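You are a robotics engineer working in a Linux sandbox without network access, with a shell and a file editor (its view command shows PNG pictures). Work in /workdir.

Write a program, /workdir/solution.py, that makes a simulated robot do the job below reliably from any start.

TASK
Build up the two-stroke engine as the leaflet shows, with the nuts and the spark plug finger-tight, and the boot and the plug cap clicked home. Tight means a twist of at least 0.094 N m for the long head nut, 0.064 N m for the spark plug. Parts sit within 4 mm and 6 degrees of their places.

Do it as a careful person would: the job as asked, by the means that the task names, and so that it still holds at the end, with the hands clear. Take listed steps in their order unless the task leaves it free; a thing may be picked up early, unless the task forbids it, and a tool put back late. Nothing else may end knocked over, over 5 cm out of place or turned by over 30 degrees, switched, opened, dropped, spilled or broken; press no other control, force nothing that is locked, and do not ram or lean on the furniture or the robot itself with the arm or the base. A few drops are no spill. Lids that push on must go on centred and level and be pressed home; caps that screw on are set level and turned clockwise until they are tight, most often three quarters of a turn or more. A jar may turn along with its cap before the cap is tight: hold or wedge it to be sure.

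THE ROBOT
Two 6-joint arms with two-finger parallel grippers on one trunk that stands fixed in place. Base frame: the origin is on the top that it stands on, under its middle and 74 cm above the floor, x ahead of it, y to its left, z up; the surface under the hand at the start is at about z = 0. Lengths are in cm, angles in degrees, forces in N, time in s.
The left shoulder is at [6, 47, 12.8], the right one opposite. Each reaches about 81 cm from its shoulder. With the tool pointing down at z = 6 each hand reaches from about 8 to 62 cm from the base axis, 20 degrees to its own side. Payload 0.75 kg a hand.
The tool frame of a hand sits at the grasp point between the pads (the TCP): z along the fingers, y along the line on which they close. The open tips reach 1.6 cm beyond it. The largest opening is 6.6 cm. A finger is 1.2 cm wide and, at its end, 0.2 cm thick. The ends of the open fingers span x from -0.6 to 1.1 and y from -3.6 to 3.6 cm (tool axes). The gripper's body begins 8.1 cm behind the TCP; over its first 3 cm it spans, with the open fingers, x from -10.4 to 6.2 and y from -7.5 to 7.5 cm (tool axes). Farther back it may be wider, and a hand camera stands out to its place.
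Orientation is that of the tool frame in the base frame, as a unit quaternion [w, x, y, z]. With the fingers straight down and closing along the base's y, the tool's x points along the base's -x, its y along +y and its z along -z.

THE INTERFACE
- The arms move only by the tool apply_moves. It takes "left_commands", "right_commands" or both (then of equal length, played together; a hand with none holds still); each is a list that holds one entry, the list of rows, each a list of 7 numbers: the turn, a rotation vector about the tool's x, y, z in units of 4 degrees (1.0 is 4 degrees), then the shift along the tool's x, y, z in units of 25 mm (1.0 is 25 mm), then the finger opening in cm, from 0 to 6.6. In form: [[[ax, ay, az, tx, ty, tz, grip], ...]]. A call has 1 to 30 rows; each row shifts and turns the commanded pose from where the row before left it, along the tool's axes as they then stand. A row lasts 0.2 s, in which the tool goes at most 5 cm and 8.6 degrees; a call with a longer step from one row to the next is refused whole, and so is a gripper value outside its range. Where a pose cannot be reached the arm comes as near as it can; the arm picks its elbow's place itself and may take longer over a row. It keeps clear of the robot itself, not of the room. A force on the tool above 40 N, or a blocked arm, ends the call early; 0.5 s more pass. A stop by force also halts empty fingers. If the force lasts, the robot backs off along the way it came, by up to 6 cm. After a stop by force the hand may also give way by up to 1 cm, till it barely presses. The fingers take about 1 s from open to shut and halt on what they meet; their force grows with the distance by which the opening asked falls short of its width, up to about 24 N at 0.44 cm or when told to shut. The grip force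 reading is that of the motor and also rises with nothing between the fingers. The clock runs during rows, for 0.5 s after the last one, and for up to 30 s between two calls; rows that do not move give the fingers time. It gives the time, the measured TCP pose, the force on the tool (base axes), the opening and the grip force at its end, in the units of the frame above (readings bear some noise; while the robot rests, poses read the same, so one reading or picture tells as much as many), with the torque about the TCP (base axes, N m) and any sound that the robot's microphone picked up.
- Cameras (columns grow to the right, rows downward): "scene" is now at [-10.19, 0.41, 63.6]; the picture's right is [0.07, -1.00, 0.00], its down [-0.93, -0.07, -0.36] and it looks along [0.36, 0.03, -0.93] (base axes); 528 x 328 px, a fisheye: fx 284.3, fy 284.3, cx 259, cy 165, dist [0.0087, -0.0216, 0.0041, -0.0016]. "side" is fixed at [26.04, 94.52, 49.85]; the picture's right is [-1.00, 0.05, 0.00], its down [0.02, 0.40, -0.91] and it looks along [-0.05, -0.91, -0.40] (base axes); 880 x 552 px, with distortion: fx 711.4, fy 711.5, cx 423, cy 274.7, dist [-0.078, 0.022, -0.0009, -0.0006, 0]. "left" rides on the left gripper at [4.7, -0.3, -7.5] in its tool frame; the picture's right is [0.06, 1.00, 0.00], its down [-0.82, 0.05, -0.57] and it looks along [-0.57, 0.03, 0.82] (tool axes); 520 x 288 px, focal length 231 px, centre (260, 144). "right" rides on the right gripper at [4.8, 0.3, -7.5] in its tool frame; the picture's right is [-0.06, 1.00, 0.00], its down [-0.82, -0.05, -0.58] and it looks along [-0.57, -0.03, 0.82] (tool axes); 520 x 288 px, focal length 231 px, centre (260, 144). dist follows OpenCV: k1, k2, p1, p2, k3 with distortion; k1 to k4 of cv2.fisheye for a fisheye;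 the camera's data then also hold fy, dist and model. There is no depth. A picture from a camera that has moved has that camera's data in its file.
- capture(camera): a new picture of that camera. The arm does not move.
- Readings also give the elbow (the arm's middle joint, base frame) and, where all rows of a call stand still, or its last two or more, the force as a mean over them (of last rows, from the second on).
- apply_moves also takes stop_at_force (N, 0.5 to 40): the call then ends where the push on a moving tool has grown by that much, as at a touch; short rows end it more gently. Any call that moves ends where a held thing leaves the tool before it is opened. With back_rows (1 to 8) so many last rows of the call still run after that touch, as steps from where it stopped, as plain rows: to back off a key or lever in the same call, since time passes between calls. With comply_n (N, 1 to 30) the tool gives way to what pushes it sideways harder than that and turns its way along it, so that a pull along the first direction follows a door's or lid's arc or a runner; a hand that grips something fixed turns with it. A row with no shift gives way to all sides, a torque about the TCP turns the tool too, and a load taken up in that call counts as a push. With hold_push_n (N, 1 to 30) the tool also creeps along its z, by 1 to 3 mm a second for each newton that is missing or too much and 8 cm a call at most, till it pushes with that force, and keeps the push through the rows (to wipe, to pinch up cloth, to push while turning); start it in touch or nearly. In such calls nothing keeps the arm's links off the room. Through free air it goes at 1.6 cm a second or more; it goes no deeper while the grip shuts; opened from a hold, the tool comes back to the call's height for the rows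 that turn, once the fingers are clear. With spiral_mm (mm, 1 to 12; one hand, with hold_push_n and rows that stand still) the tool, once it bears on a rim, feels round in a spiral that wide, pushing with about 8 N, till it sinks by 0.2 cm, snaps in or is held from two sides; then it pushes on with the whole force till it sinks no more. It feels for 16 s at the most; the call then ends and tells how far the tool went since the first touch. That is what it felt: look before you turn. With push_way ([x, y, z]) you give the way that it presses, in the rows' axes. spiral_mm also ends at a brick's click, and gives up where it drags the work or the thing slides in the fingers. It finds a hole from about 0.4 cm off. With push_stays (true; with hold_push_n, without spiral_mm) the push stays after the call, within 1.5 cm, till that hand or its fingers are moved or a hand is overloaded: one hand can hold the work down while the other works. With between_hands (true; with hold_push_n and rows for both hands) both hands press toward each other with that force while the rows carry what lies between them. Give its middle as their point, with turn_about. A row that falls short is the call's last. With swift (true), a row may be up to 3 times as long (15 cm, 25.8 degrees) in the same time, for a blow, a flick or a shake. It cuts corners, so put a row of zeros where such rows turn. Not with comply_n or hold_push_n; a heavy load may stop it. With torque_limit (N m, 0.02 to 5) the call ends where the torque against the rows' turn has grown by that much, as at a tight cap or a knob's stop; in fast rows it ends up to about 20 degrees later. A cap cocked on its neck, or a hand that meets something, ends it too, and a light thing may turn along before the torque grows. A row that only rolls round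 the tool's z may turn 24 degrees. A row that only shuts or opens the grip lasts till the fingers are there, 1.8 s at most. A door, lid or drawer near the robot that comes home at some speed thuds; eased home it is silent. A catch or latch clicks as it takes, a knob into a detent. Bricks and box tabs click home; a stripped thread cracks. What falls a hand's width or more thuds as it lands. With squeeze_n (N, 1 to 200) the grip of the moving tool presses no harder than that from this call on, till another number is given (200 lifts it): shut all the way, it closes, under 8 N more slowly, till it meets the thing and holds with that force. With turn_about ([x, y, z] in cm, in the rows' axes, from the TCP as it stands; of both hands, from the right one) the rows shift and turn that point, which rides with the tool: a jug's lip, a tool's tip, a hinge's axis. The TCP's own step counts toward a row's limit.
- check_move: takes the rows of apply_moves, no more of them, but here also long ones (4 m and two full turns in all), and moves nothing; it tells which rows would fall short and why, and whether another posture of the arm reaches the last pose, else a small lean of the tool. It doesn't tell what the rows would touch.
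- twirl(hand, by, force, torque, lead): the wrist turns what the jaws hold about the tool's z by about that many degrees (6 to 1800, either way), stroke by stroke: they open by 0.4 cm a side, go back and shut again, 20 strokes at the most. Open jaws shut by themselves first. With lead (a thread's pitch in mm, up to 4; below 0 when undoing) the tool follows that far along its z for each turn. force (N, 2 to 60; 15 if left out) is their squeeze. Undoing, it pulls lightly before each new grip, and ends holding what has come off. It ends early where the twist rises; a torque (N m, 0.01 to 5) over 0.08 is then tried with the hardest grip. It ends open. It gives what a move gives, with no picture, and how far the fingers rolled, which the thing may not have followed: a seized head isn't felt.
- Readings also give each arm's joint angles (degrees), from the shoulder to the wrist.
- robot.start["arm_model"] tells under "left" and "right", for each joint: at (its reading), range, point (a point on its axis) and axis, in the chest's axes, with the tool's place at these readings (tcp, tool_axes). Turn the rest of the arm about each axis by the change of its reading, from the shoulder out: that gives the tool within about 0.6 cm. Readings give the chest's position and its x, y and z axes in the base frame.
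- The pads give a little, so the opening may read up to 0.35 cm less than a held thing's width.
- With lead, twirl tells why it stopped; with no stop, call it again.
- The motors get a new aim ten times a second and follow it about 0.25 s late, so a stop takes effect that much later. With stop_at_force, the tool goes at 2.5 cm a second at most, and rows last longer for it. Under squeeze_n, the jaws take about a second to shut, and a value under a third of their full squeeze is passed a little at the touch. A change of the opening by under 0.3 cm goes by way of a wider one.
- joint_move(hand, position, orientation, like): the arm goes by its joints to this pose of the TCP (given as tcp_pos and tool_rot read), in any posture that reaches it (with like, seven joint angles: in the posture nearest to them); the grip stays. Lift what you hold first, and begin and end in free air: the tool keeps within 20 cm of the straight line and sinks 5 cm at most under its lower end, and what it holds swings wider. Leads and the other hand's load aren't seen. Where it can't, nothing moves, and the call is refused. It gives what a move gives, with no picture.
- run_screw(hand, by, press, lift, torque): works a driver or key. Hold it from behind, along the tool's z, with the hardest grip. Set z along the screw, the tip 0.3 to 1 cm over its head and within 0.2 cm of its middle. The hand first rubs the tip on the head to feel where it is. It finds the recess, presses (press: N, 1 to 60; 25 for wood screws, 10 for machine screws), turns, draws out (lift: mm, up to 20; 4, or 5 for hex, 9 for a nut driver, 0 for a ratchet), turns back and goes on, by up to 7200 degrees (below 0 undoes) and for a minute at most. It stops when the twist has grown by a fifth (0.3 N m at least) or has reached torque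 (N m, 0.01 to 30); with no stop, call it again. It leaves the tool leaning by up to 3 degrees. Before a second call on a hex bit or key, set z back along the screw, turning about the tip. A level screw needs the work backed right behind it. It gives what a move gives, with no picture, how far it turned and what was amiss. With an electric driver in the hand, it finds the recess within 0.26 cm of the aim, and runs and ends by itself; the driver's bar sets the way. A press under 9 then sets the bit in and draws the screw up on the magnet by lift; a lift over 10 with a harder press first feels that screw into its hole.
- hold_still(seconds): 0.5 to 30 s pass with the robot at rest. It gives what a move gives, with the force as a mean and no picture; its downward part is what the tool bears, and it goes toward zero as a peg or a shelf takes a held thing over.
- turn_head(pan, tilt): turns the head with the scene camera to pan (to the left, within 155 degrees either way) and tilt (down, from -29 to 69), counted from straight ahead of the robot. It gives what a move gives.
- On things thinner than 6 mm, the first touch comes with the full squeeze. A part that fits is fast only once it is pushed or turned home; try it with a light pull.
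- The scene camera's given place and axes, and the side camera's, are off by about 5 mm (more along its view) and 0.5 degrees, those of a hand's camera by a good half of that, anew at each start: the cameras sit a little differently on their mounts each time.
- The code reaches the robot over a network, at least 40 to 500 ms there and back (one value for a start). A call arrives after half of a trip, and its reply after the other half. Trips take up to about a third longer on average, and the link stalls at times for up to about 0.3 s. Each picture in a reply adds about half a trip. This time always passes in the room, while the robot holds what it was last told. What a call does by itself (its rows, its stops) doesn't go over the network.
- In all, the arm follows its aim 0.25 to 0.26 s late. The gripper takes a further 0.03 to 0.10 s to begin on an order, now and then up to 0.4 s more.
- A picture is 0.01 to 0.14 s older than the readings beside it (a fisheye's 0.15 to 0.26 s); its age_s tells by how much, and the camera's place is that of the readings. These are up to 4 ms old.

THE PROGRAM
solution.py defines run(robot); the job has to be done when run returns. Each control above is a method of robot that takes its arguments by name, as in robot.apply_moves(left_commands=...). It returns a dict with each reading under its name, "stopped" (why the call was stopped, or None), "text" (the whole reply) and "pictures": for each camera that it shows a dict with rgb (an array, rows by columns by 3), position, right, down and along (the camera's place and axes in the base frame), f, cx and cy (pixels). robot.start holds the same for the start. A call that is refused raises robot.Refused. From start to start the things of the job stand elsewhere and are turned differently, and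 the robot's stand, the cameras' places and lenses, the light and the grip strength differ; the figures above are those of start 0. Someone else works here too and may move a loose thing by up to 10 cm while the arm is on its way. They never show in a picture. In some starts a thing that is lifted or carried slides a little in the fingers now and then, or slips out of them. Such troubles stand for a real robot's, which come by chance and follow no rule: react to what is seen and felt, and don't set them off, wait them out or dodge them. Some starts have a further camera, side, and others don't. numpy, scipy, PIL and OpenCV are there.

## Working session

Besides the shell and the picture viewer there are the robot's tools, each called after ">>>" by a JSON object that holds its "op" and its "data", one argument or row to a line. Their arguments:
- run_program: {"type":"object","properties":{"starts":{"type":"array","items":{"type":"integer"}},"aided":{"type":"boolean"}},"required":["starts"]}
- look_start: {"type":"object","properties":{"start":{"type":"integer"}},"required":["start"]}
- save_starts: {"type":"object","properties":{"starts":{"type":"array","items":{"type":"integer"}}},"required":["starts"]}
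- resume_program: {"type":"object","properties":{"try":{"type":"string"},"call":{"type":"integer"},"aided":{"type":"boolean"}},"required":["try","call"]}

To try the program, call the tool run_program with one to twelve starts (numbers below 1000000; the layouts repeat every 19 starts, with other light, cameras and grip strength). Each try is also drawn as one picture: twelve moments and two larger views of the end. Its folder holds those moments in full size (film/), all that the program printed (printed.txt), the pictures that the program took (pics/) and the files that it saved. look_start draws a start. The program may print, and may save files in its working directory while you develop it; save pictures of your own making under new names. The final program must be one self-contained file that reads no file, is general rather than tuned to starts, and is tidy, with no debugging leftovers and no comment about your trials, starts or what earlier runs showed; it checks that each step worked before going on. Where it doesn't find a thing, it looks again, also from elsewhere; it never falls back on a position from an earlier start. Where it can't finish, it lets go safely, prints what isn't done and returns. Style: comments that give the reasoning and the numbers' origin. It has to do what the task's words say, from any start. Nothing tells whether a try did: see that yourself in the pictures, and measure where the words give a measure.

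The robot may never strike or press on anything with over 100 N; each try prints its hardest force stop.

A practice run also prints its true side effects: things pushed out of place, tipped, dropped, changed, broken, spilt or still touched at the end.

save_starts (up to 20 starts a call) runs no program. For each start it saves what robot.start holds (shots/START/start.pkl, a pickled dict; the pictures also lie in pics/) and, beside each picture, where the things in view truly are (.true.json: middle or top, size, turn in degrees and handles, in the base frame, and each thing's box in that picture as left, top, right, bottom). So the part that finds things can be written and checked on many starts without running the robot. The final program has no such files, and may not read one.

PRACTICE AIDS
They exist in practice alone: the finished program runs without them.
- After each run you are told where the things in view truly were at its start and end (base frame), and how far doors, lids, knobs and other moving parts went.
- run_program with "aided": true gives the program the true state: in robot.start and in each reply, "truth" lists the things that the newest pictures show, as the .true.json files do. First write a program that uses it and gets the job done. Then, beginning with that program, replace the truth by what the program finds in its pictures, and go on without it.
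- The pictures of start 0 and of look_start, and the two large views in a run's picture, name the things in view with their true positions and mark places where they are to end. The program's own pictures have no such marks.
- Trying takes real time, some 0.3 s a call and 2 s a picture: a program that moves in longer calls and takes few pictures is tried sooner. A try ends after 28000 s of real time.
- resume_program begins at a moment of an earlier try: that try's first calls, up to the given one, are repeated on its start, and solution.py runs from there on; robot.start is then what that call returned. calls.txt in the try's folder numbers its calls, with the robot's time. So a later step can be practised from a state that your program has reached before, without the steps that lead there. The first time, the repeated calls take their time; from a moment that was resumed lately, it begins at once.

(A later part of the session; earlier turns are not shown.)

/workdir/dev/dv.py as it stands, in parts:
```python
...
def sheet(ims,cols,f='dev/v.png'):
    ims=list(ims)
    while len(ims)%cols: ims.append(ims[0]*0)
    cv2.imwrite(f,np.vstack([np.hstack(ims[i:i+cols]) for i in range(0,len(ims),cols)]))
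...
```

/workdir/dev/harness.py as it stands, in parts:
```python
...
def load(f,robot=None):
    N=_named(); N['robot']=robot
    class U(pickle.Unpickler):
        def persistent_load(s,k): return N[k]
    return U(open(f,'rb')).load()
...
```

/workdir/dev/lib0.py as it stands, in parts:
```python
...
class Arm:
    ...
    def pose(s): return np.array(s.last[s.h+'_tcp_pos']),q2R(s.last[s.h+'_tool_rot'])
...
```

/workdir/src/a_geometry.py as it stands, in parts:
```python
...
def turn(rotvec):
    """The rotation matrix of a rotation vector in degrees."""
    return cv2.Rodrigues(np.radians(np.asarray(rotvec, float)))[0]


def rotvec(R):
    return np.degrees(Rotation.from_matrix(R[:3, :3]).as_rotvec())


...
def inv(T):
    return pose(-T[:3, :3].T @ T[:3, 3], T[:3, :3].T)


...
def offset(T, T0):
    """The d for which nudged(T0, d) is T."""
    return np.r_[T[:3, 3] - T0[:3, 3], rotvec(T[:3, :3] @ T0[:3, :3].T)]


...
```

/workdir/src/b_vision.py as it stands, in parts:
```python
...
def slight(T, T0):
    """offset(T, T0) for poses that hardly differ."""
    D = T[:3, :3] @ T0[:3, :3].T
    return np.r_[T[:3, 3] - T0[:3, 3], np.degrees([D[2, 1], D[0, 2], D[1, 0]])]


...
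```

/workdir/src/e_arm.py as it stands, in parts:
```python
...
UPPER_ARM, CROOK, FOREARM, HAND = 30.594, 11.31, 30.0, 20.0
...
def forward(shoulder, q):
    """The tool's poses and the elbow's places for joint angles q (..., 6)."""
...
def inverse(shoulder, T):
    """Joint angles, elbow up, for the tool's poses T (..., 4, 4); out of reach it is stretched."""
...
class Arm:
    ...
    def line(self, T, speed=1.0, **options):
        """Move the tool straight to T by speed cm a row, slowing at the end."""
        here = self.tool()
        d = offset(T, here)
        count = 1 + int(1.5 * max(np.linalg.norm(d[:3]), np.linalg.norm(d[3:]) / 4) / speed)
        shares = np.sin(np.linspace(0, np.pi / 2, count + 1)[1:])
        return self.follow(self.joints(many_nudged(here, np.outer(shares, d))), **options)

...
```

```bash
cd /workdir; grep -m2 -n "stopped in row" runs/007_start2/replies.txt | cut -c1-900; cat > dev/t.py <<'E'
exec(open('dev/dv.py').read())
for run in ('007_start5','007_start2'):
  L=pickle.load(open(f'runs/{run}/log.pkl','rb'))
  for side in ('left','right') if run[-1]=='5' else ('left',):
    print(run,side)
    for l in L:
        if l['side']==side and l['tag']!='stair' and l['ok']:
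            if l['tag']=='go': print('posture',l['aims'][-1])
            if l['tag'][:4]=='back': print('  ',l['tag'],l['aims'][-1]-l['q'],end='')
            elif l['tag']!='go': print('  ',l['tag'],l['aims'][-1]-l['q'])
E
python dev/t.py | head -60
```

```text
95:95 apply_moves t=178.3 left_tcp_pos: [46.64, 71.04, 25.48] | left_tool_rot: [0.195, 0.339, 0.871, 0.296] | left_wrist_force: [3.7, 3.3, 2.1] | left_ft_torque: [-0.07, 0.15, -0.02] | left_grip_width: 6.58 | left_grasp_force: 0.0 | left_joint angles: [-28.8, -3.4, 0.0, 98.6, -6.4, 43.8, -68.3] | left_elbow: [9.6, 48.99, 43.18] | left joints allow a turn about the tool's z of: [100.0, -240.0] | stops so far: 1, the hardest at 43 N | stopped in row 23 (left hand): the force on the tool passed its limit at 43 N (the readings are from after the stop); the commanded pose is now the measured one
96:96 apply_moves t=179.6 left_tcp_pos: [46.25, 73.17, 24.97] | left_tool_rot: [0.159, 0.415, 0.839, 0.314] | left_wrist_force: [5.9, 7.1, 1.6] | left_ft_torque: [0.0, -0.07, -0.01] | left_grip_width: 6.58 | left_grasp_force: 0.0 | left_joint angles: [-31.6, -1.8, 0.0, 97.4, -5.1, 43.4, -81.9] | left_elbow: [10.09, 49.37, 42.96] | left joints allow a turn about the tool's z of: [90.0, -250.0] | stops so far: 2, the hardest at 45 N | stopped in row 4 (left hand): the force on the tool passed its limit at 45 N (the readings are from after the stop); the commanded pose is now the measured one
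007_start5 left
posture [-10. -10.  80.  10.  80.  20.]
   back+1 [-0.34 -1.08 -0.07  0.1  -0.04 -0.58]   A+1 [-0.1  -0.82 -0.52  0.12 -0.04 -0.08]
   back-1 [ 0.23 -0.19 -1.25  0.3  -0.23 -0.01]   A-1 [ 0.08 -0.88 -0.31  0.1  -0.11  0.  ]
   back+1 [-0.25 -0.94 -0.14 -0.    0.05 -0.32]   B+1 [ 0.07 -0.87 -0.23  0.13 -0.43 -0.08]
   back-1 [ 0.29 -0.36 -0.9   0.21 -0.39  0.1 ]   B-1 [-0.01 -0.73 -0.6   0.01 -0.31 -0.17]
   back+1 [ 0.01 -0.84 -0.36 -0.28  0.05 -0.07]   C+1 [ 0.02 -0.44 -0.64  0.11 -0.24  0.12]
   back-1 [ 0.41 -0.25 -0.8   0.2  -0.73  0.23]   C-1 [-0.01 -0.57 -0.55  0.32 -0.25 -0.37]
posture [-20.  15.  60. -30.  60.  60.]
   back+1 [-0.19 -1.75 -0.26 -0.39 -0.16 -0.29]   A+1 [-0.02 -1.24 -1.   -0.37  0.1   0.02]
   back-1 [ 0.36 -0.61 -0.7  -0.3  -0.64  0.59]   A-1 [ 0.07 -0.9  -0.81 -0.09 -0.05 -0.18]
   back+1 [-0.04 -1.34 -0.72 -0.57  0.26 -0.46]   B+1 [ 0.09 -0.84 -0.81 -0.77 -0.43  0.13]
   back-1 [ 0.45 -0.31 -1.24 -0.4  -0.46  0.41]   B-1 [ 0.07 -0.96 -0.41 -0.29 -0.42  0.1 ]
   back+1 [-0.18 -1.78 -0.24 -0.47 -0.12 -0.16]   C+1 [ 0.18 -0.97 -0.32 -0.09 -0.51 -0.07]
   back-1 [ 0.47 -0.46 -0.84 -0.4  -0.73  0.6 ]   C-1 [ 0.02 -0.87 -1.22 -0.01 -0.21 -0.48]
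posture [ 10. -30. 110.  30.  50. -60.]
   back+1 [-0.41 -0.62 -0.09  0.51 -0.02 -0.78]   A+1 [ 0.23 -0.45 -0.44  0.2  -0.1  -0.1 ]
   back-1 [-0.01 -0.08 -1.07  0.98 -0.04 -0.41]   A-1 [-0.1  -0.3  -0.79  0.33  0.18 -0.38]
   back+1 [-0.53 -0.74 -0.06  0.28 -0.05 -0.68]   B+1 [-0.2  -0.44 -0.33  0.61 -0.12 -0.78]
   back-1 [ 0.26  0.1  -1.12  0.19 -0.44 -0.29]   B-1 [-0.09 -0.35 -0.55  0.63 -0.26 -0.48]
   back+1 [-0.29 -0.82  0.09  0.1  -0.14 -0.19]   C+1 [ 0.19 -0.47 -0.35  0.48 -0.02 -0.4 ]
   back-1 [ 0.3  -0.12 -0.75  0.61 -0.46 -0.19]   C-1 [-0.25 -0.33 -0.41  0.53 -0.13 -0.56]
posture [ 30.   5.  95.   0.  40. 100.]
   back+1 [-0.2  -1.56  0.14  0.12 -0.24 -0.29]   A+1 [ 0.   -0.83 -0.53 -0.48 -0.35  0.22]
   back-1 [ 0.4  -0.36 -1.05 -0.08 -0.32  0.11]   A-1 [ 0.12 -0.72 -0.64 -0.37 -0.15 -0.08]
   back+1 [-0.12 -1.51  0.16 -0.32 -0.26 -0.22]   B+1 [ 0.17 -0.77 -0.64 -0.48 -0.33  0.03]
   back-1 [ 0.44 -0.51 -0.72 -0.09 -0.65  0.09]   B-1 [ 0.23 -0.71 -0.54  0.02 -0.22 -0.19]
   back+1 [-0.17 -1.72  0.36  0.   -0.33 -0.21]   C+1 [ 0.08 -0.75 -0.65 -0.28 -0.15 -0.09]
   back-1 [ 0.61 -0.57 -0.66 -0.38 -0.44  0.71]   C-1 [ 0.31 -1.06 -0.21 -0.3  -0.11  0.5 ]
007_start5 right
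posture [ 10. -10.  80.  10.  80.  20.]
   back+1 [-0.3  -1.13 -0.22  0.01 -0.12 -0.1 ]   A+1 [ 0.02 -0.76 -0.43  0.02 -0.22  0.09]
   back-1 [ 0.22 -0.17 -1.14  0.32 -0.44  0.3 ]   A-1 [ 0.12 -0.37 -0.73  0.   -0.03  0.08]
   back+1 [-0.38 -1.14 -0.31  0.06 -0.04 -0.45]   B+1 [ 0.01 -0.59 -0.42 -0.   -0.53  0.07]
   back-1 [ 0.19 -0.09 -1.07  0.4  -0.44  0.21]   B-1 [ 0.22 -0.67 -0.69 -0.22 -0.19  0.07]
   back+1 [-0.09 -1.11 -0.33 -0.1   0.15 -0.03]   C+1 [ 0.01 -0.44 -0.67  0.1  -0.31 -0.2 ]
   back-1 [ 0.2  -0.37 -0.71  0.01 -0.43  0.28]   C-1 [-0.04 -0.38 -0.95 -0.09 -0.05 -0.03]
posture [ 20.  15.  60. -30.  60.  60.]
   back+1 [-0.09 -1.71 -0.31 -0.68  0.04 -0.22]   A+1 [ 0.06 -1.26 -0.8  -0.41  0.11  0.18]
   back-1 [ 0.36 -0.23 -1.11 -0.12 -0.33  0.18]   A-1 [ 0.17 -0.73 -0.71 -0.41 -0.24 -0.01]
   back+1 [-0.31 -1.71 -0.29 -0.3  -0.23 -0.1 ]   B+1 [ 0.19 -0.96 -0.34 -0.27 -0.44  0.03]
   back-1 [ 0.31 -0.02 -1.71  0.02 -0.03  0.11]   B-1 [ 0.24 -0.66 -0.41 -0.57 -0.63  0.09]
   back+1 [-0.2  -2.01  0.39 -0.49 -0.44  0.02]   C+1 [-0.02 -1.02 -1.01 -0.1   0.04 -0.31]
   back-1 [ 0.33 -0.14 -1.49 -0.01 -0.02  0.08]   C-1 [-0.04 -0.81 -1.   -0.1  -0.14 -0.21]
posture [-10. -30. 110.  30.  50. -60.]
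   back+1 [-0.41 -0.35 -0.37  0.5  -0.15 -0.91]   A+1 [ 0.   -0.39 -0.62  0.19 -0.49 -0.1 ]
   back-1 [ 0.42 -0.06 -0.84  0.41 -0.73 -0.02]   A-1 [ 0.17 -0.35 -0.51 -0.04 -0.53  0.17]
   back+1 [-0.35 -0.62 -0.14  0.19 -0.14 -0.72]   B+1 [-0.02 -0.23 -0.56  0.59 -0.03 -0.61]
   back-1 [ 0.66  0.01 -1.07  0.06 -0.65  0.38]   B-1 [-0.19 -0.14 -0.55  0.71 -0.37 -0.51]
   back+1 [-0.59 -0.58 -0.2   0.56 -0.05 -0.94]   C+1 [ 0.   -0.52 -0.44  0.46 -0.04 -0.34]
   back-1 [ 0.1   0.08 -0.99  0.79 -0.23 -0.41]   C-1 [-0.26 -0.16 -0.92  0.19 -0.09 -0.23]
posture [-30.   5.  95.   0.  40. 100.]
   back+1 [-0.28 -1.51 -0.21  0.11 -0.15 -0.11]   A+1 [ 0.09 -0.93 -0.95 -0.21 -0.34  0.07]
   back-1 [ 0.31 -0.19 -1.12  0.1  -0.56 -0.1 ]   A-1 [ 0.29 -0.52 -0.85 -0.08 -0.34  0.2 ]
   back+1 [ 0.1  -1.51 -0.34 -0.79 -0.06  0.49]   B+1 [ 0.26 -0.92 -0.6  -0.6  -0.42  0.29]
   back-1 [ 0.59 -0.3  -1.04 -0.49 -0.46  0.7 ]   B-1 [ 0.41 -0.64 -0.84 -0.4  -0.51  0.4 ]
   back+1 [-0.13 -1.31 -0.73 -0.12  0.46 -0.02]   C+1 [ 0.37 -0.73 -0.61 -0.48  0.19  0.3 ]
   back-1 [ 0.96 -0.16 -1.25 -0.85 -0.35  0.93]   C-1 [ 0.52 -0.64 -0.72 -0.73 -0.03  0.87]
007_start2 left
posture [-10. -10.  80.  10.  80.  20.]
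```

View /workdir/runs/007_start2/film.png

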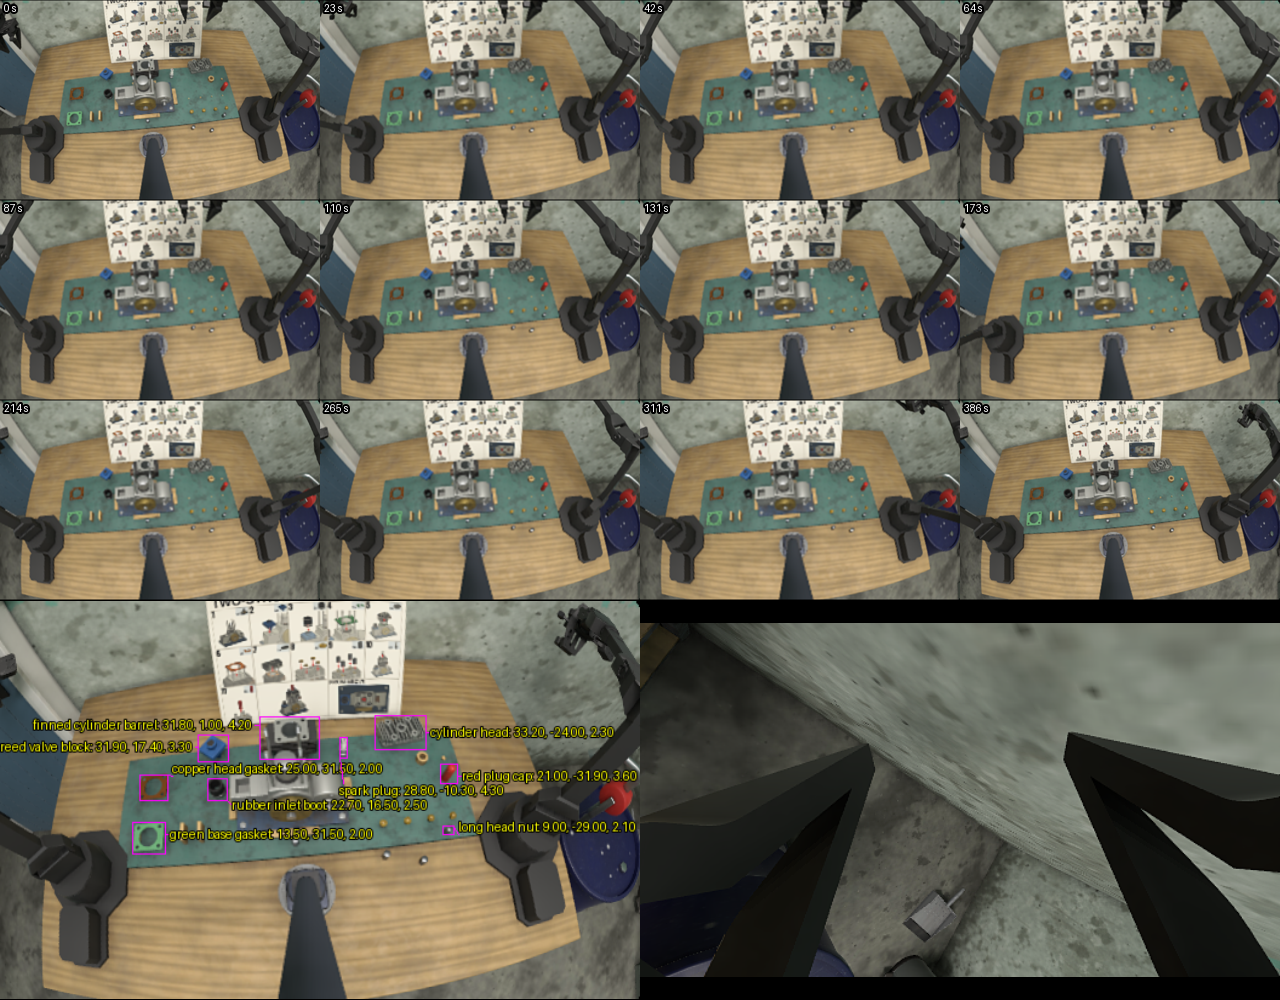

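```bash
cd /workdir; grep -m1 -n "right hand): the force" runs/007_start2/replies.txt | cut -c1-120; cat > dev/t.py <<'E'
exec(open('dev/dv.py').read())
W,H=330,300; ims=[]
for run,side in (('007_start5','left'),('007_start5','right'),('007_start2','left')):
    L=[l for l in pickle.load(open(f'runs/{run}/log.pkl','rb')) if l['side']==side and l['tag']=='stair']
    A=np.array([l['aims'][-1] for l in L]); Q=np.array([l['q'] for l in L])
    for j in range(6):
        im=np.full((H,W,3),255,np.uint8); x=((A[:,j]-A[0,j])*100+W/2).astype(int); y=(H/2-(Q[:,j]-Q[:,j].mean())*110).astype(int)
        for g in np.arange(-1.5,1.6,.5): cv2.line(im,(0,int(H/2-g*110)),(W,int(H/2-g*110)),(220,220,220)); cv2.line(im,(int(W/2+g*100),0),(int(W/2+g*100),H),(220,220,220))
        for i in range(len(x)):
            c=(255,0,0) if i<14 else (0,0,255) if i<40 else (0,150,0)
            cv2.circle(im,(x[i],y[i]),2,c,-1)
            if i: cv2.line(im,(x[i-1],y[i-1]),(x[i],y[i]),c)
        ims.append(im)
    if side=='left' and run[-1]=='5':
        for l in L[:24]: print(l['aims'][-1]-l['q'],l['F'],l['M'])
sheet(ims,6)
E
python dev/t.py
```

```text
122:122 apply_moves t=234.7 right_tcp_pos: [57.56, -37.43, 34.8] | right_tool_rot: [0.376, 0.256, 0.89, 0.028] | right_w
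[ 0.13 -0.75 -1.01 -0.37 -0.25 -0.  ] [-3.4  0.8 -2.6] [0.1  0.14 0.  ]
[ 0.22 -0.65 -0.91 -0.08 -0.03 -0.12] [-4.   1.2 -1.9] [-0.12  0.02  0.11]
[ 0.31 -0.55 -0.8  -0.17  0.09 -0.18] [ 1.1 -0.7  2.1] [-0.05 -0.12 -0.02]
[ 0.34 -0.48 -0.82 -0.2  -0.   -0.08] [-1.3 -0.5  0.3] [-0.05 -0.1   0.02]
[ 0.14 -0.38 -0.71  0.21 -0.21 -0.37] [ 1.2 -2.2  3.8] [ 0.07  0.15 -0.01]
[ 0.22 -0.32 -0.59 -0.38 -0.14 -0.19] [-0.2 -0.9  1.6] [-0.01 -0.07 -0.04]
[ 0.31 -0.23 -0.51 -0.27 -0.01 -0.08] [ 2.9 -1.8  4.7] [ 0.1   0.09 -0.08]
[ 0.21 -0.37 -0.45  0.13 -0.25 -0.17] [-0.2 -0.4  3.2] [0.03 0.07 0.05]
[ 0.3  -0.3  -0.39 -0.29 -0.03 -0.09] [ 3.7 -0.3  5.5] [ 0.04  0.16 -0.07]
[ 0.18 -0.24 -0.5   0.13 -0.   -0.25] [ 2.1 -1.4  4.9] [-0.03 -0.03  0.12]
[ 0.2  -0.52 -0.42  0.22 -0.34 -0.18] [-4.2  0.7 -0.4] [-0.1   0.03  0.07]
[ 0.31 -0.44 -0.34 -0.32 -0.25 -0.11] [-4.5  0.9 -1.1] [-0.07 -0.13 -0.04]
[ 0.28 -0.36 -0.45 -0.19 -0.05  0.02] [ 4.  -2.5  5.1] [0.08 0.17 0.02]
[ 0.23 -0.44 -0.52 -0.17 -0.66  0.  ] [-8.5  2.2 -3.9] [-0.14 -0.09  0.1 ]
[ 0.11 -0.66 -0.48 -0.31 -0.56 -0.08] [-1.5 -0.3  1.8] [ 0.21  0.1  -0.13]
[ 0.01 -0.77 -0.57 -0.27 -0.66 -0.17] [-7.3  2.5 -3.8] [ 0.04 -0.08  0.06]
[-0.1  -0.84 -0.21 -0.37 -1.12 -0.19] [-12.6   4.5  -8.3] [-0.11 -0.18 -0.01]
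[-0.13 -0.98 -0.22 -0.69 -0.43  0.01] [ 8.5 -1.8  6.1] [ 0.2  0.1 -0.1]
[-0.18 -1.06 -0.35 -0.76 -0.56  0.02] [-4.   1.7 -3.7] [-0.05 -0.18 -0.03]
[-0.23 -1.16 -0.43 -0.38 -0.53  0.03] [ 0.9  0.2 -0.3] [ 0.    0.14 -0.13]
[-0.17 -1.24 -0.29 -0.79 -0.84  0.29] [-7.6  4.2 -6. ] [-0.09 -0.15 -0.05]
[-0.28 -1.34 -0.33 -0.24 -0.85  0.05] [-3.6  1.2 -4.1] [ 0.03 -0.07  0.03]
[-0.12 -1.42 -0.4  -0.7  -0.71  0.02] [-1.5  1.7 -3.3] [ 0.02  0.08 -0.17]
[-0.21 -1.55 -0.41 -0.7  -0.84  0.09] [-0.8  0.8 -4.2] [ 0.14 -0.12 -0.04]
```

View /workdir/dev/v.png

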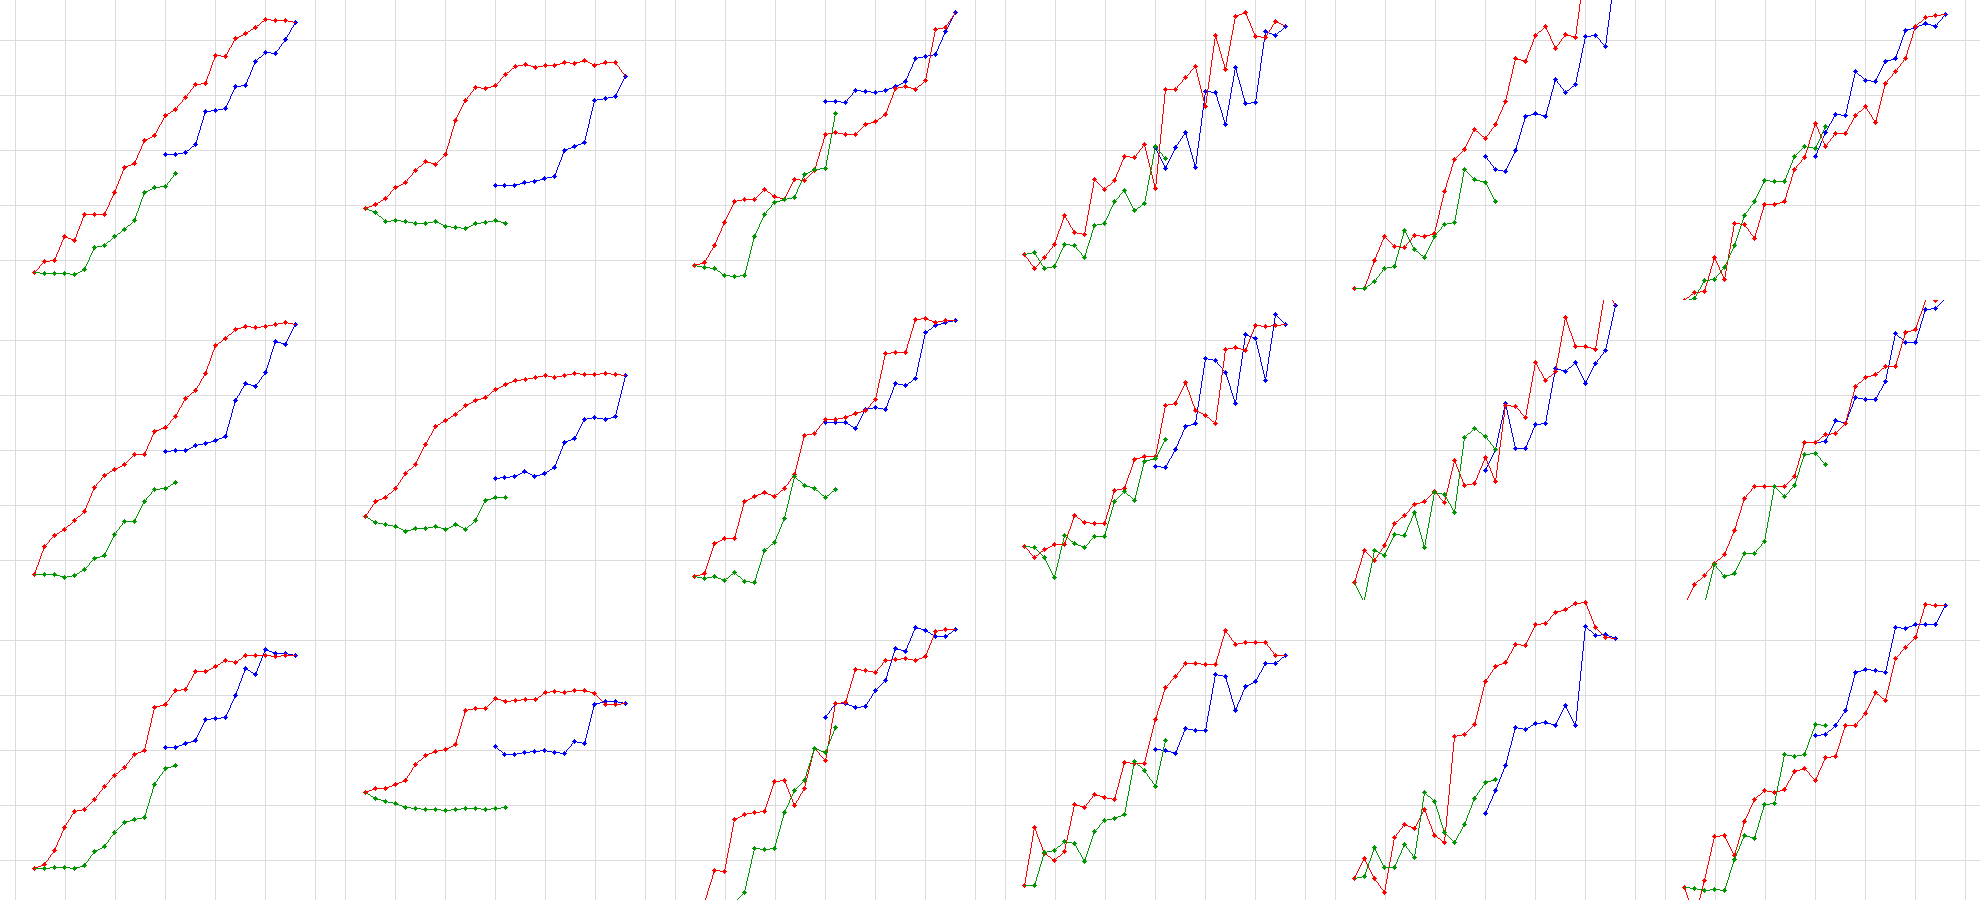

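```bash
cd /workdir; cat > dev/t.py <<'E'
exec(open('dev/dv.py').read())
W,H=330,300; ims=[]
def jac(sh,q):
    T=forward(sh,q+np.vstack([np.zeros(6),1e-4*np.eye(6)]))[0]; J=np.array([slight(m,T[0]) for m in T[1:]]).T/1e-4
    J[:3]*=.01*180/np.pi; return J
for run,side in (('007_start5','left'),('007_start5','right'),('007_start2','left')):
    L=[l for l in pickle.load(open(f'runs/{run}/log.pkl','rb')) if l['side']==side]
    i0=[i for i,l in enumerate(L) if l['tag']=='stair']; L=L[i0[0]-12:i0[-1]+1]
    sh=np.array([6,47 if side=='left' else -47,12.8])
    D=np.array([l['aims'][-1]-l['q'] for l in L]); Tq=np.array([jac(sh,l['q']).T@np.r_[l['F'],l['M']] for l in L])
    for j in range(6):
        im=np.full((H,W,3),255,np.uint8); x=((D[:,j]-D[:,j].mean())*150+W/2).astype(int); s=[200,60,100,200,80,600][j]; y=(H/2-(Tq[:,j])*s).astype(int)
        for g in np.arange(-1.5,1.6,.5): cv2.line(im,(0,int(H/2-g*s)),(W,int(H/2-g*s)),(220,220,220)); cv2.line(im,(int(W/2+g*150),0),(int(W/2+g*150),H),(220,220,220))
        for i in range(len(x)): cv2.circle(im,(x[i],y[i]),2,(0,0,0) if i<12 else (255,0,0) if i<26 else (0,0,255) if i<52 else (0,150,0),-1)
        ims.append(im)
    A=np.c_[D,np.ones(len(D))]; K=np.linalg.lstsq(A,Tq,rcond=None)[0]; print(K.T,(Tq-A@K).std(0))
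sheet(ims,6)
E
python dev/t.py
```

```text
[[-1.19 -0.69  1.05 -0.6   1.81 -0.51  0.41]
 [ 1.59 -1.9  -2.48 -0.88 -2.44  0.02 -4.26]
 [ 2.64 -0.04 -3.86 -0.89 -5.93  0.88 -4.65]
 [-0.01 -0.22 -0.38 -0.46 -0.5  -0.11 -0.73]
 [ 1.54  0.88 -2.41 -0.3  -4.22  0.87 -2.17]
 [-0.08  0.02  0.05 -0.25 -0.   -0.2  -0.03]] [0.36 0.57 0.95 0.13 0.58 0.04]
[[-1.5  -0.91  0.63 -0.3   2.07 -0.06  0.28]
 [ 0.83 -1.4  -2.25 -0.68 -2.72 -0.03 -3.34]
 [ 1.55  1.15 -3.47 -1.24 -6.73  0.5  -3.32]
 [-0.22 -0.11 -0.37 -0.41 -0.51 -0.13 -0.51]
 [ 1.13  1.66 -2.13 -0.75 -4.8   0.5  -1.48]
 [-0.05 -0.01  0.05 -0.24  0.03 -0.27 -0.04]] [0.36 0.57 0.99 0.14 0.64 0.04]
[[-3.12  0.18  0.91 -0.48  1.15  0.8   1.58]
 [ 3.46 -3.22 -2.83 -0.24 -1.3  -0.77 -5.75]
 [ 4.82 -1.5  -3.73 -0.45 -3.53 -1.32 -5.93]
 [-0.17 -0.24 -0.32 -0.31 -0.26 -0.18 -0.58]
 [ 2.75  0.12 -2.06 -0.14 -2.64 -0.8  -2.69]
 [-0.05 -0.02  0.12 -0.13  0.04 -0.24  0.02]] [0.54 0.93 1.66 0.19 1.07 0.07]
```

View /workdir/dev/v.png

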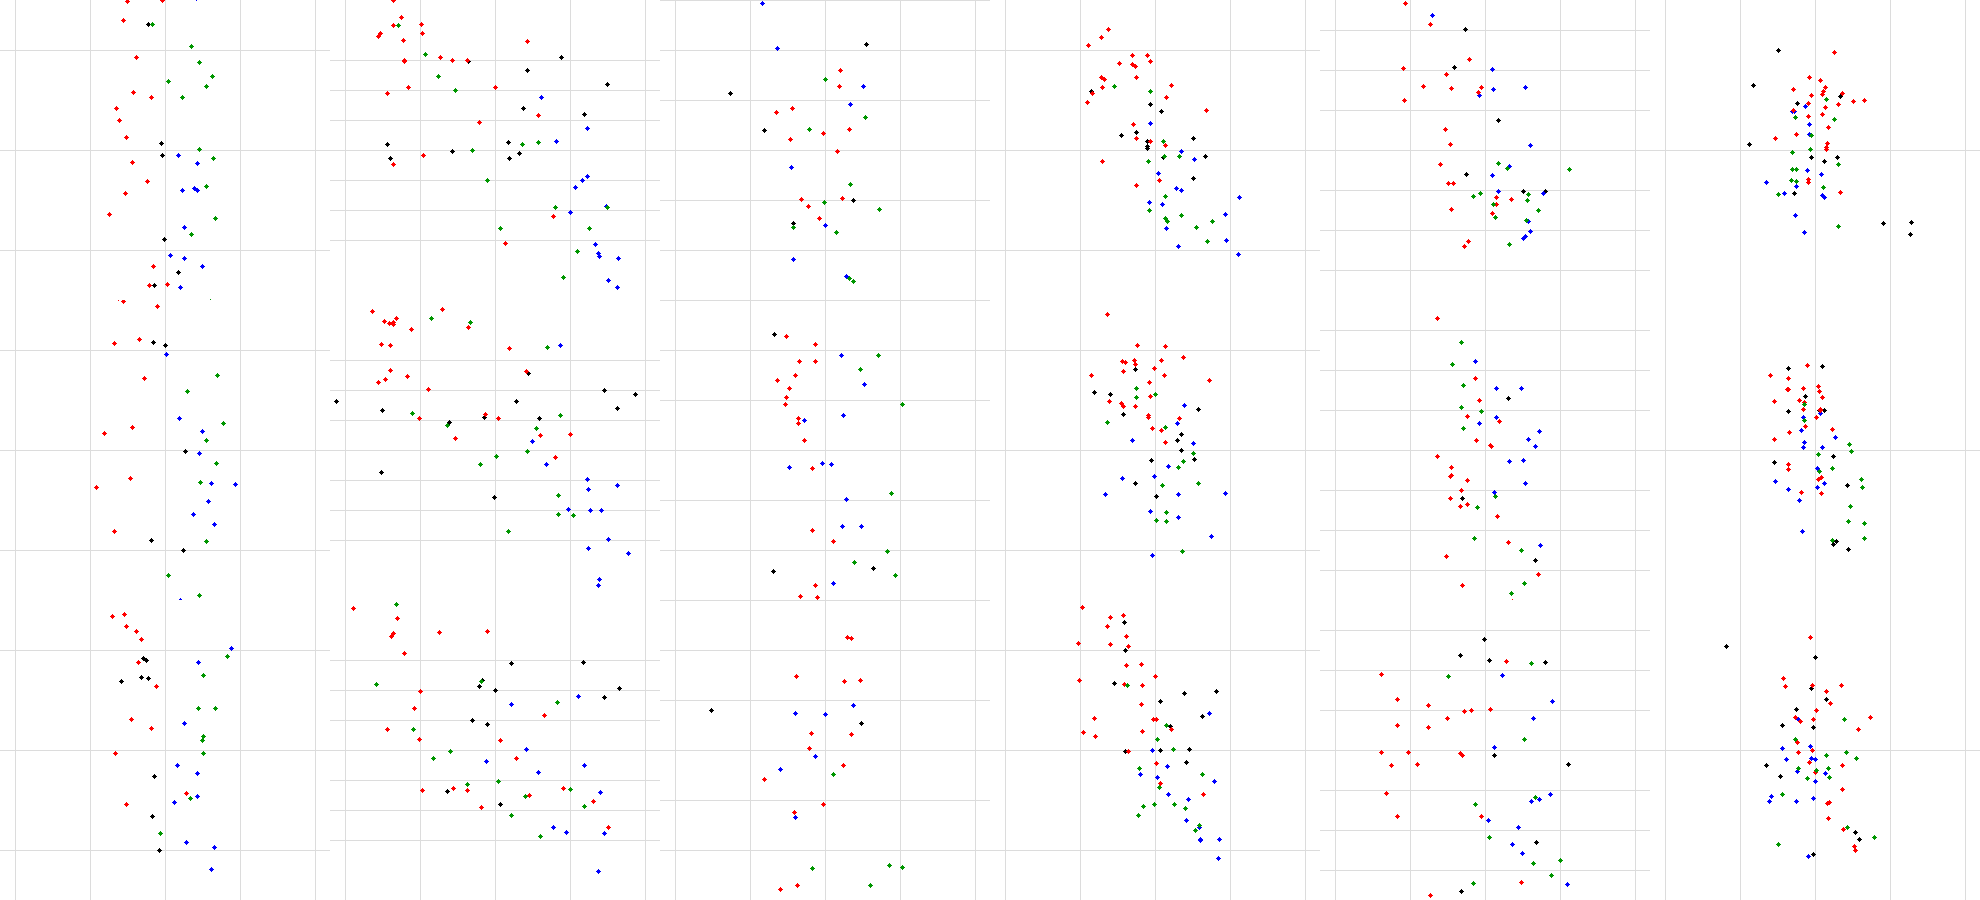

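```bash
cd /workdir; cat > dev/t.py <<'E'
exec(open('dev/dv.py').read())
def levers(sh,q):
    Q=q+np.vstack([np.zeros(6),1e-3*np.eye(6)]); T,el=forward(sh,Q); w=T[:,:3,3]-HAND*T[:,:3,2]
    H=np.c_[el[:,2]/30,w[:,2]/30,T[:,2,2],T[:,2,0]]
    return (H[1:]-H[0])/np.radians(1e-3)
for run,side in (('007_start5','left'),('007_start5','right'),('007_start2','left')):
    L=[l for l in pickle.load(open(f'runs/{run}/log.pkl','rb')) if l['side']==side and l['tag']!='stair']
    bad=[i for i,l in enumerate(L) if not l['ok']]; L=L[:bad[0]] if bad else L
    sh=np.array([6,47 if side=='left' else -47,12.8]); A=[];b=[]
    for l in L:
        G=levers(sh,l['q']); way=np.zeros(6)
        if l['tag'][:4]=='back': way=-int(l['tag'][4:])*np.array([1,1,-1,1,-1,1])
        if l['tag']=='go': way=np.sign(l['aims'][-1]-l['a0'])
        big=np.array([1,1,1,0,0,0])[:,None]
        A.append(np.c_[G*big,G[:,2:]*(1-big),np.diag(way)]); b.append(l['aims'][-1]-l['q'])
    A=np.array(A); b=np.array(b); x=np.linalg.lstsq(A.reshape(-1,12),b.ravel(),rcond=None)[0]; r=b-A@x
    print(run,side,x,r.std(0))
    for i in range(0,len(L),13): print('   ',r[i],r[i+1:i+5].mean(0),r[i+5:i+9].mean(0),r[i+9:i+13].mean(0))
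E
python dev/t.py
```

```text
007_start5 left [ 0.37  0.51  0.1  -0.07  0.42 -0.09  0.28  0.45  0.44  0.1   0.16  0.3 ] [0.14 0.17 0.25 0.25 0.19 0.32]
    [ 0.07 -0.26  0.3   0.07 -0.14 -0.07] [-0.03 -0.12  0.06  0.12  0.17 -0.14] [ 0.02 -0.1   0.13  0.05  0.   -0.09] [ 0.11  0.1   0.01  0.05 -0.02  0.  ]
    [ 0.01  0.22 -0.4   0.06  0.29 -0.15] [ 0.06 -0.12 -0.1  -0.06  0.1   0.06] [ 0.14  0.14 -0.2  -0.28  0.02  0.07] [ 0.12 -0.01 -0.07 -0.01 -0.11  0.  ]
    [-0.19  0.12  0.16  0.31  0.15 -0.8 ] [-0.07 -0.04  0.01  0.29  0.31 -0.45] [-0.14 -0.04  0.09  0.22  0.09 -0.59] [-0.01 -0.12  0.25  0.22  0.12 -0.37]
    [ 0.11  0.23 -0.34 -0.3   0.48  0.46] [ 0.08 -0.04  0.04 -0.11 -0.02  0.05] [ 0.18 -0.05  0.12 -0.13 -0.12 -0.02] [ 0.21 -0.2   0.27 -0.15 -0.01  0.28]
007_start5 right [-0.42  1.1  -0.65  0.13  0.4  -0.08  0.31  0.54  0.44  0.11  0.13  0.29] [0.19 0.21 0.21 0.3  0.22 0.37]
    [ 0.14 -0.07  0.08 -0.05  0.17  0.28] [ 0.01  0.04 -0.01  0.05  0.05  0.12] [ 0.01  0.02 -0.    0.02 -0.05  0.  ] [ 0.02  0.07 -0.05 -0.06  0.09  0.03]
    [ 0.06  0.04  0.02 -0.09  0.37  0.23] [ 0.12 -0.06 -0.13 -0.19  0.17  0.06] [ 0.11  0.09 -0.08 -0.07 -0.06  0.05] [ 0.02 -0.07 -0.17  0.04  0.13 -0.08]
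    [-0.19  0.38 -0.09  0.49  0.19 -0.74] [ 0.05  0.07 -0.01  0.07 -0.19 -0.24] [ 0.02  0.11 -0.01  0.19 -0.01 -0.39] [-0.19  0.05 -0.07  0.31  0.19 -0.51]
    [ 0.36  0.22 -0.19 -0.39  0.12  0.54] [ 0.1   0.11 -0.09  0.06 -0.12  0.06] [ 0.34  0.05 -0.01 -0.5  -0.13  0.52] [ 0.43  0.18 -0.14 -0.47  0.3   0.56]
007_start2 left [-4.89  4.97 -5.34  1.83  0.37 -0.06  0.17  0.36  0.3   0.26  0.08  0.17] [0.2  0.16 0.23 0.31 0.21 0.38]
    [ 0.17  0.   -0.18 -0.37  0.07  0.36] [-0.13 -0.1   0.04  0.11  0.18 -0.13] [ 0.16 -0.08  0.1  -0.05 -0.01  0.04] [ 0.11  0.16 -0.07 -0.07  0.02  0.08]
    [ 0.24  0.14  0.17 -0.41  0.2   0.58] [ 0.02  0.12 -0.29  0.09  0.15 -0.27] [ 0.05  0.01  0.08 -0.15 -0.04 -0.04] [ 0.05 -0.03  0.08 -0.07 -0.07 -0.08]
    [ 0.05  0.06 -0.05  0.17  0.23 -0.34] [-0.19  0.09  0.07  0.45 -0.04 -0.59] [-0.2  -0.01 -0.07  0.46  0.19 -0.75] [-0.08  0.09 -0.22  0.25  0.33 -0.31]
```

```bash
cd /workdir; cat > dev/t.py <<'E'
exec(open('dev/dv.py').read())
def levers(sh,q):
    Q=q+np.vstack([np.zeros(6),1e-3*np.eye(6)]); T,el=forward(sh,Q); w=T[:,:3,3]-HAND*T[:,:3,2]
    H=np.c_[el[:,2]/30,w[:,2]/30,T[:,2,2],T[:,2,0]]
    return (H[1:]-H[0])/np.radians(1e-3)
def rows_of(sh,a0,aims):
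    rows=[]
    for aim in aims:
        ends = forward(sh, np.array([a0, aim]))[0]; d = offset(ends[1], ends[0]); parts = 1 + int(max(np.linalg.norm(d[:3]) / 4.6, np.linalg.norm(d[3:]) / 8))
        T = forward(sh, np.linspace(a0, aim, parts + 1))[0]
        for step in np.linalg.inv(T[:-1]) @ T[1:]: rows.append([*rotvec(step) / 4, *step[:3, 3] / 2.5])
        a0=aim
    return np.array(rows)
for run,side in (('007_start5','left'),('007_start5','right')):
  for dec in (8,3,2):
    L=[l for l in pickle.load(open(f'runs/{run}/log.pkl','rb')) if l['side']==side]
    sh=np.array([6,47 if side=='left' else -47,12.8]); A=[];b=[]; T=forward(sh,L[0]['a0'])[0]; Qs=[]
    for l in L:
        for r in rows_of(sh,l['a0'],l['aims']).round(dec): T=T@pose(r[3:]*2.5,turn(r[:3]*4))
        if l['tag']=='stair': continue
        G=levers(sh,l['q']); way=np.zeros(6)
        if l['tag'][:4]=='back': way=-int(l['tag'][4:])*np.array([1,1,-1,1,-1,1])
        if l['tag']=='go': way=np.sign(l['aims'][-1]-l['a0'])
        big=np.array([1,1,1,0,0,0])[:,None]
        A.append(np.c_[G[:,:2]*big,G[:,2:]*(1-big),np.diag(way)]); b.append(inverse(sh,T)-l['q']); Qs.append(l['q'])
    A=np.array(A); b=np.array(b); x=np.linalg.lstsq(A.reshape(-1,10),b.ravel(),rcond=None)[0]; r=b-A@x
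    print(run,side,dec,x,r.std(0))
    if dec==8:
        C=np.array([offset(forward(sh,q+d)[0],forward(sh,q)[0]) for q,d in zip(Qs,r)])
        for i in range(0,len(L),13):
            if i<len(C): print('   ',C[i+1:i+5].mean(0),C[i+5:i+9].mean(0),C[i+9:i+13].mean(0))
E
python dev/t.py
```

```text
007_start5 left 8 [ 0.25  0.6   0.42 -0.09  0.28  0.45  0.44  0.1   0.16  0.3 ] [0.14 0.17 0.25 0.25 0.19 0.32]
    [-0.11  0.04  0.05  0.05  0.03  0.15] [-0.06  0.05  0.01  0.   -0.03  0.12] [ 0.04  0.08 -0.04  0.06  0.03  0.12]
    [-0.04  0.05  0.19 -0.06 -0.16 -0.04] [ 0.09  0.04  0.06 -0.23 -0.01  0.02] [ 0.09  0.11  0.1  -0.08 -0.17  0.17]
    [-0.09  0.04 -0.01 -0.07  0.05  0.38] [-0.03 -0.03 -0.03 -0.21 -0.14  0.27] [-0.11  0.04 -0.12 -0.08  0.08  0.29]
    [-0.04  0.03 -0.03 -0.09 -0.01  0.07] [-0.09  0.1  -0.07 -0.12 -0.05  0.22] [-0.19  0.06 -0.06 -0.03  0.12  0.01]
007_start5 left 3 [ 0.16  0.61  0.39 -0.1   0.28  0.45  0.44  0.1   0.16  0.3 ] [0.14 0.17 0.25 0.25 0.19 0.32]
007_start5 left 2 [ 0.36  0.88 -0.36 -0.35  0.22  0.44  0.4   0.15  0.14  0.29] [0.61 0.62 0.55 0.63 0.59 0.84]
007_start5 right 8 [ 0.13  0.63  0.4  -0.08  0.31  0.54  0.45  0.11  0.13  0.29] [0.19 0.2  0.22 0.3  0.22 0.37]
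    [-0.01  0.03 -0.    0.09  0.08 -0.06] [ 0.02  0.02  0.02  0.04 -0.06  0.01] [ 0.   -0.   -0.01 -0.06  0.07 -0.01]
    [-0.04  0.05  0.08 -0.12 -0.04 -0.04] [ 0.05  0.12 -0.06 -0.03 -0.02  0.09] [-0.03  0.01  0.1   0.01 -0.03  0.01]
    [ 0.07  0.01 -0.04 -0.11 -0.1   0.1 ] [ 0.05  0.05 -0.09 -0.09  0.05  0.27] [ 0.01 -0.02 -0.05 -0.07  0.06  0.23]
    [ 0.14  0.04  0.09 -0.03 -0.23  0.04] [ 0.16  0.13  0.08 -0.25 -0.09  0.03] [ 0.15  0.23 -0.04  0.03  0.27  0.08]
007_start5 right 3 [ 0.09  0.62  0.41 -0.08  0.31  0.54  0.45  0.11  0.13  0.3 ] [0.2  0.21 0.23 0.31 0.22 0.39]
007_start5 right 2 [-0.1   0.9  -0.46 -0.36  0.37  0.52  0.47  0.16  0.1   0.26] [0.73 0.4  0.61 0.81 0.6  1.02]
```

```bash
cd /workdir; cat > dev/t.py <<'E'
exec(open('dev/dv.py').read())
def jac(sh,q,pt):
    T=forward(sh,q+np.vstack([np.zeros(6),1e-4*np.eye(6)]))[0]@pose(pt); J=np.array([slight(m,T[0]) for m in T[1:]]).T/1e-4
    J[:3]*=.01*180/np.pi; return J
for run,side in (('007_start5','left'),('007_start5','right'),('007_start2','left')):
  L=[l for l in pickle.load(open(f'runs/{run}/log.pkl','rb')) if l['side']==side]
  i0=[i for i,l in enumerate(L) if l['tag']=='stair']; L=L[i0[0]-12:i0[-1]+1]
  sh=np.array([6,47 if side=='left' else -47,12.8])
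  for pt in (0,-20):
    D=np.array([l['aims'][-1]-l['q'] for l in L]); Tq=[]
    for l in L:
        J=jac(sh,l['q'],(0,0,pt)); Tq.append(np.r_[(J[:3].T@l['F'])[:3],(J[3:].T@l['M'])[3:]])
    Tq=np.array(Tq); A=np.c_[D,np.ones(len(D))]; K=np.linalg.lstsq(A,Tq,rcond=None)[0]; print(run,side,pt); print(np.c_[K.T,(Tq-A@K).std(0),Tq.std(0)])
E
python dev/t.py
```

```text
007_start5 left 0
[[-1.26 -0.67  1.04 -0.74  1.79 -0.58  0.4   0.39  0.83]
 [ 1.83 -1.94 -2.38 -1.12 -2.49 -0.21 -4.39  0.66  1.46]
 [ 2.87 -0.08 -3.76 -1.13 -5.98  0.65 -4.78  1.04  1.99]
 [-0.18  0.02  0.01 -0.05  0.05 -0.07  0.05  0.05  0.07]
 [-0.26  0.05 -0.09  0.13  0.04  0.15  0.11  0.13  0.14]
 [-0.08  0.02  0.05 -0.25 -0.   -0.2  -0.03  0.04  0.08]]
007_start5 left -20
[[-0.53 -0.09  0.21 -0.66  0.14 -0.2  -0.13  0.24  0.36]
 [ 0.2  -2.59 -0.25 -0.63  1.38 -0.81 -2.18  0.33  1.43]
 [ 1.25 -0.73 -1.62 -0.64 -2.11  0.05 -2.57  0.44  0.86]
 [-0.18  0.02  0.01 -0.05  0.05 -0.07  0.05  0.05  0.07]
 [-0.26  0.05 -0.09  0.13  0.04  0.15  0.11  0.13  0.14]
 [-0.08  0.02  0.05 -0.25 -0.   -0.2  -0.03  0.04  0.08]]
007_start5 right 0
[[-1.48 -0.92  0.59 -0.47  2.07 -0.15  0.2   0.39  0.93]
 [ 0.83 -1.38 -2.19 -0.88 -2.83 -0.3  -3.39  0.65  1.28]
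 [ 1.55  1.17 -3.4  -1.43 -6.84  0.23 -3.37  1.07  1.89]
 [-0.09 -0.02  0.08 -0.03  0.12 -0.12  0.07  0.06  0.07]
 [ 0.   -0.03 -0.07  0.07  0.1   0.17  0.    0.12  0.12]
 [-0.05 -0.01  0.05 -0.24  0.03 -0.27 -0.04  0.04  0.08]]
007_start5 right -20
[[-0.87 -0.03 -0.08 -0.59  0.17  0.03 -0.09  0.24  0.38]
 [-0.13 -2.82 -0.26 -0.04  1.62 -0.57 -1.92  0.38  1.57]
 [ 0.59 -0.27 -1.48 -0.6  -2.39 -0.04 -1.91  0.44  0.75]
 [-0.09 -0.02  0.08 -0.03  0.12 -0.12  0.07  0.06  0.07]
 [ 0.   -0.03 -0.07  0.07  0.1   0.17  0.    0.12  0.12]
 [-0.05 -0.01  0.05 -0.24  0.03 -0.27 -0.04  0.04  0.08]]
007_start2 left 0
[[-3.15  0.15  0.97 -0.46  1.13  0.74  1.58  0.56  0.85]
 [ 3.83 -3.33 -2.82 -0.49 -1.22 -1.05 -5.95  1.01  1.53]
 [ 5.19 -1.61 -3.71 -0.7  -3.45 -1.6  -6.13  1.76  2.05]
 [-0.27  0.07  0.1  -0.06  0.03 -0.1   0.15  0.06  0.08]
 [-0.37  0.09  0.02  0.22 -0.08  0.21  0.2   0.13  0.15]
 [-0.05 -0.02  0.12 -0.13  0.04 -0.24  0.02  0.07  0.09]]
007_start2 left -20
[[-1.72  0.39  0.25 -0.46  0.1   0.32  0.7   0.27  0.44]
 [ 1.08 -3.27 -0.89 -0.11  1.09 -0.15 -3.24  0.47  1.43]
 [ 2.44 -1.55 -1.78 -0.32 -1.14 -0.7  -3.42  0.71  0.91]
 [-0.27  0.07  0.1  -0.06  0.03 -0.1   0.15  0.06  0.08]
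 [-0.37  0.09  0.02  0.22 -0.08  0.21  0.2   0.13  0.15]
 [-0.05 -0.02  0.12 -0.13  0.04 -0.24  0.02  0.07  0.09]]
```

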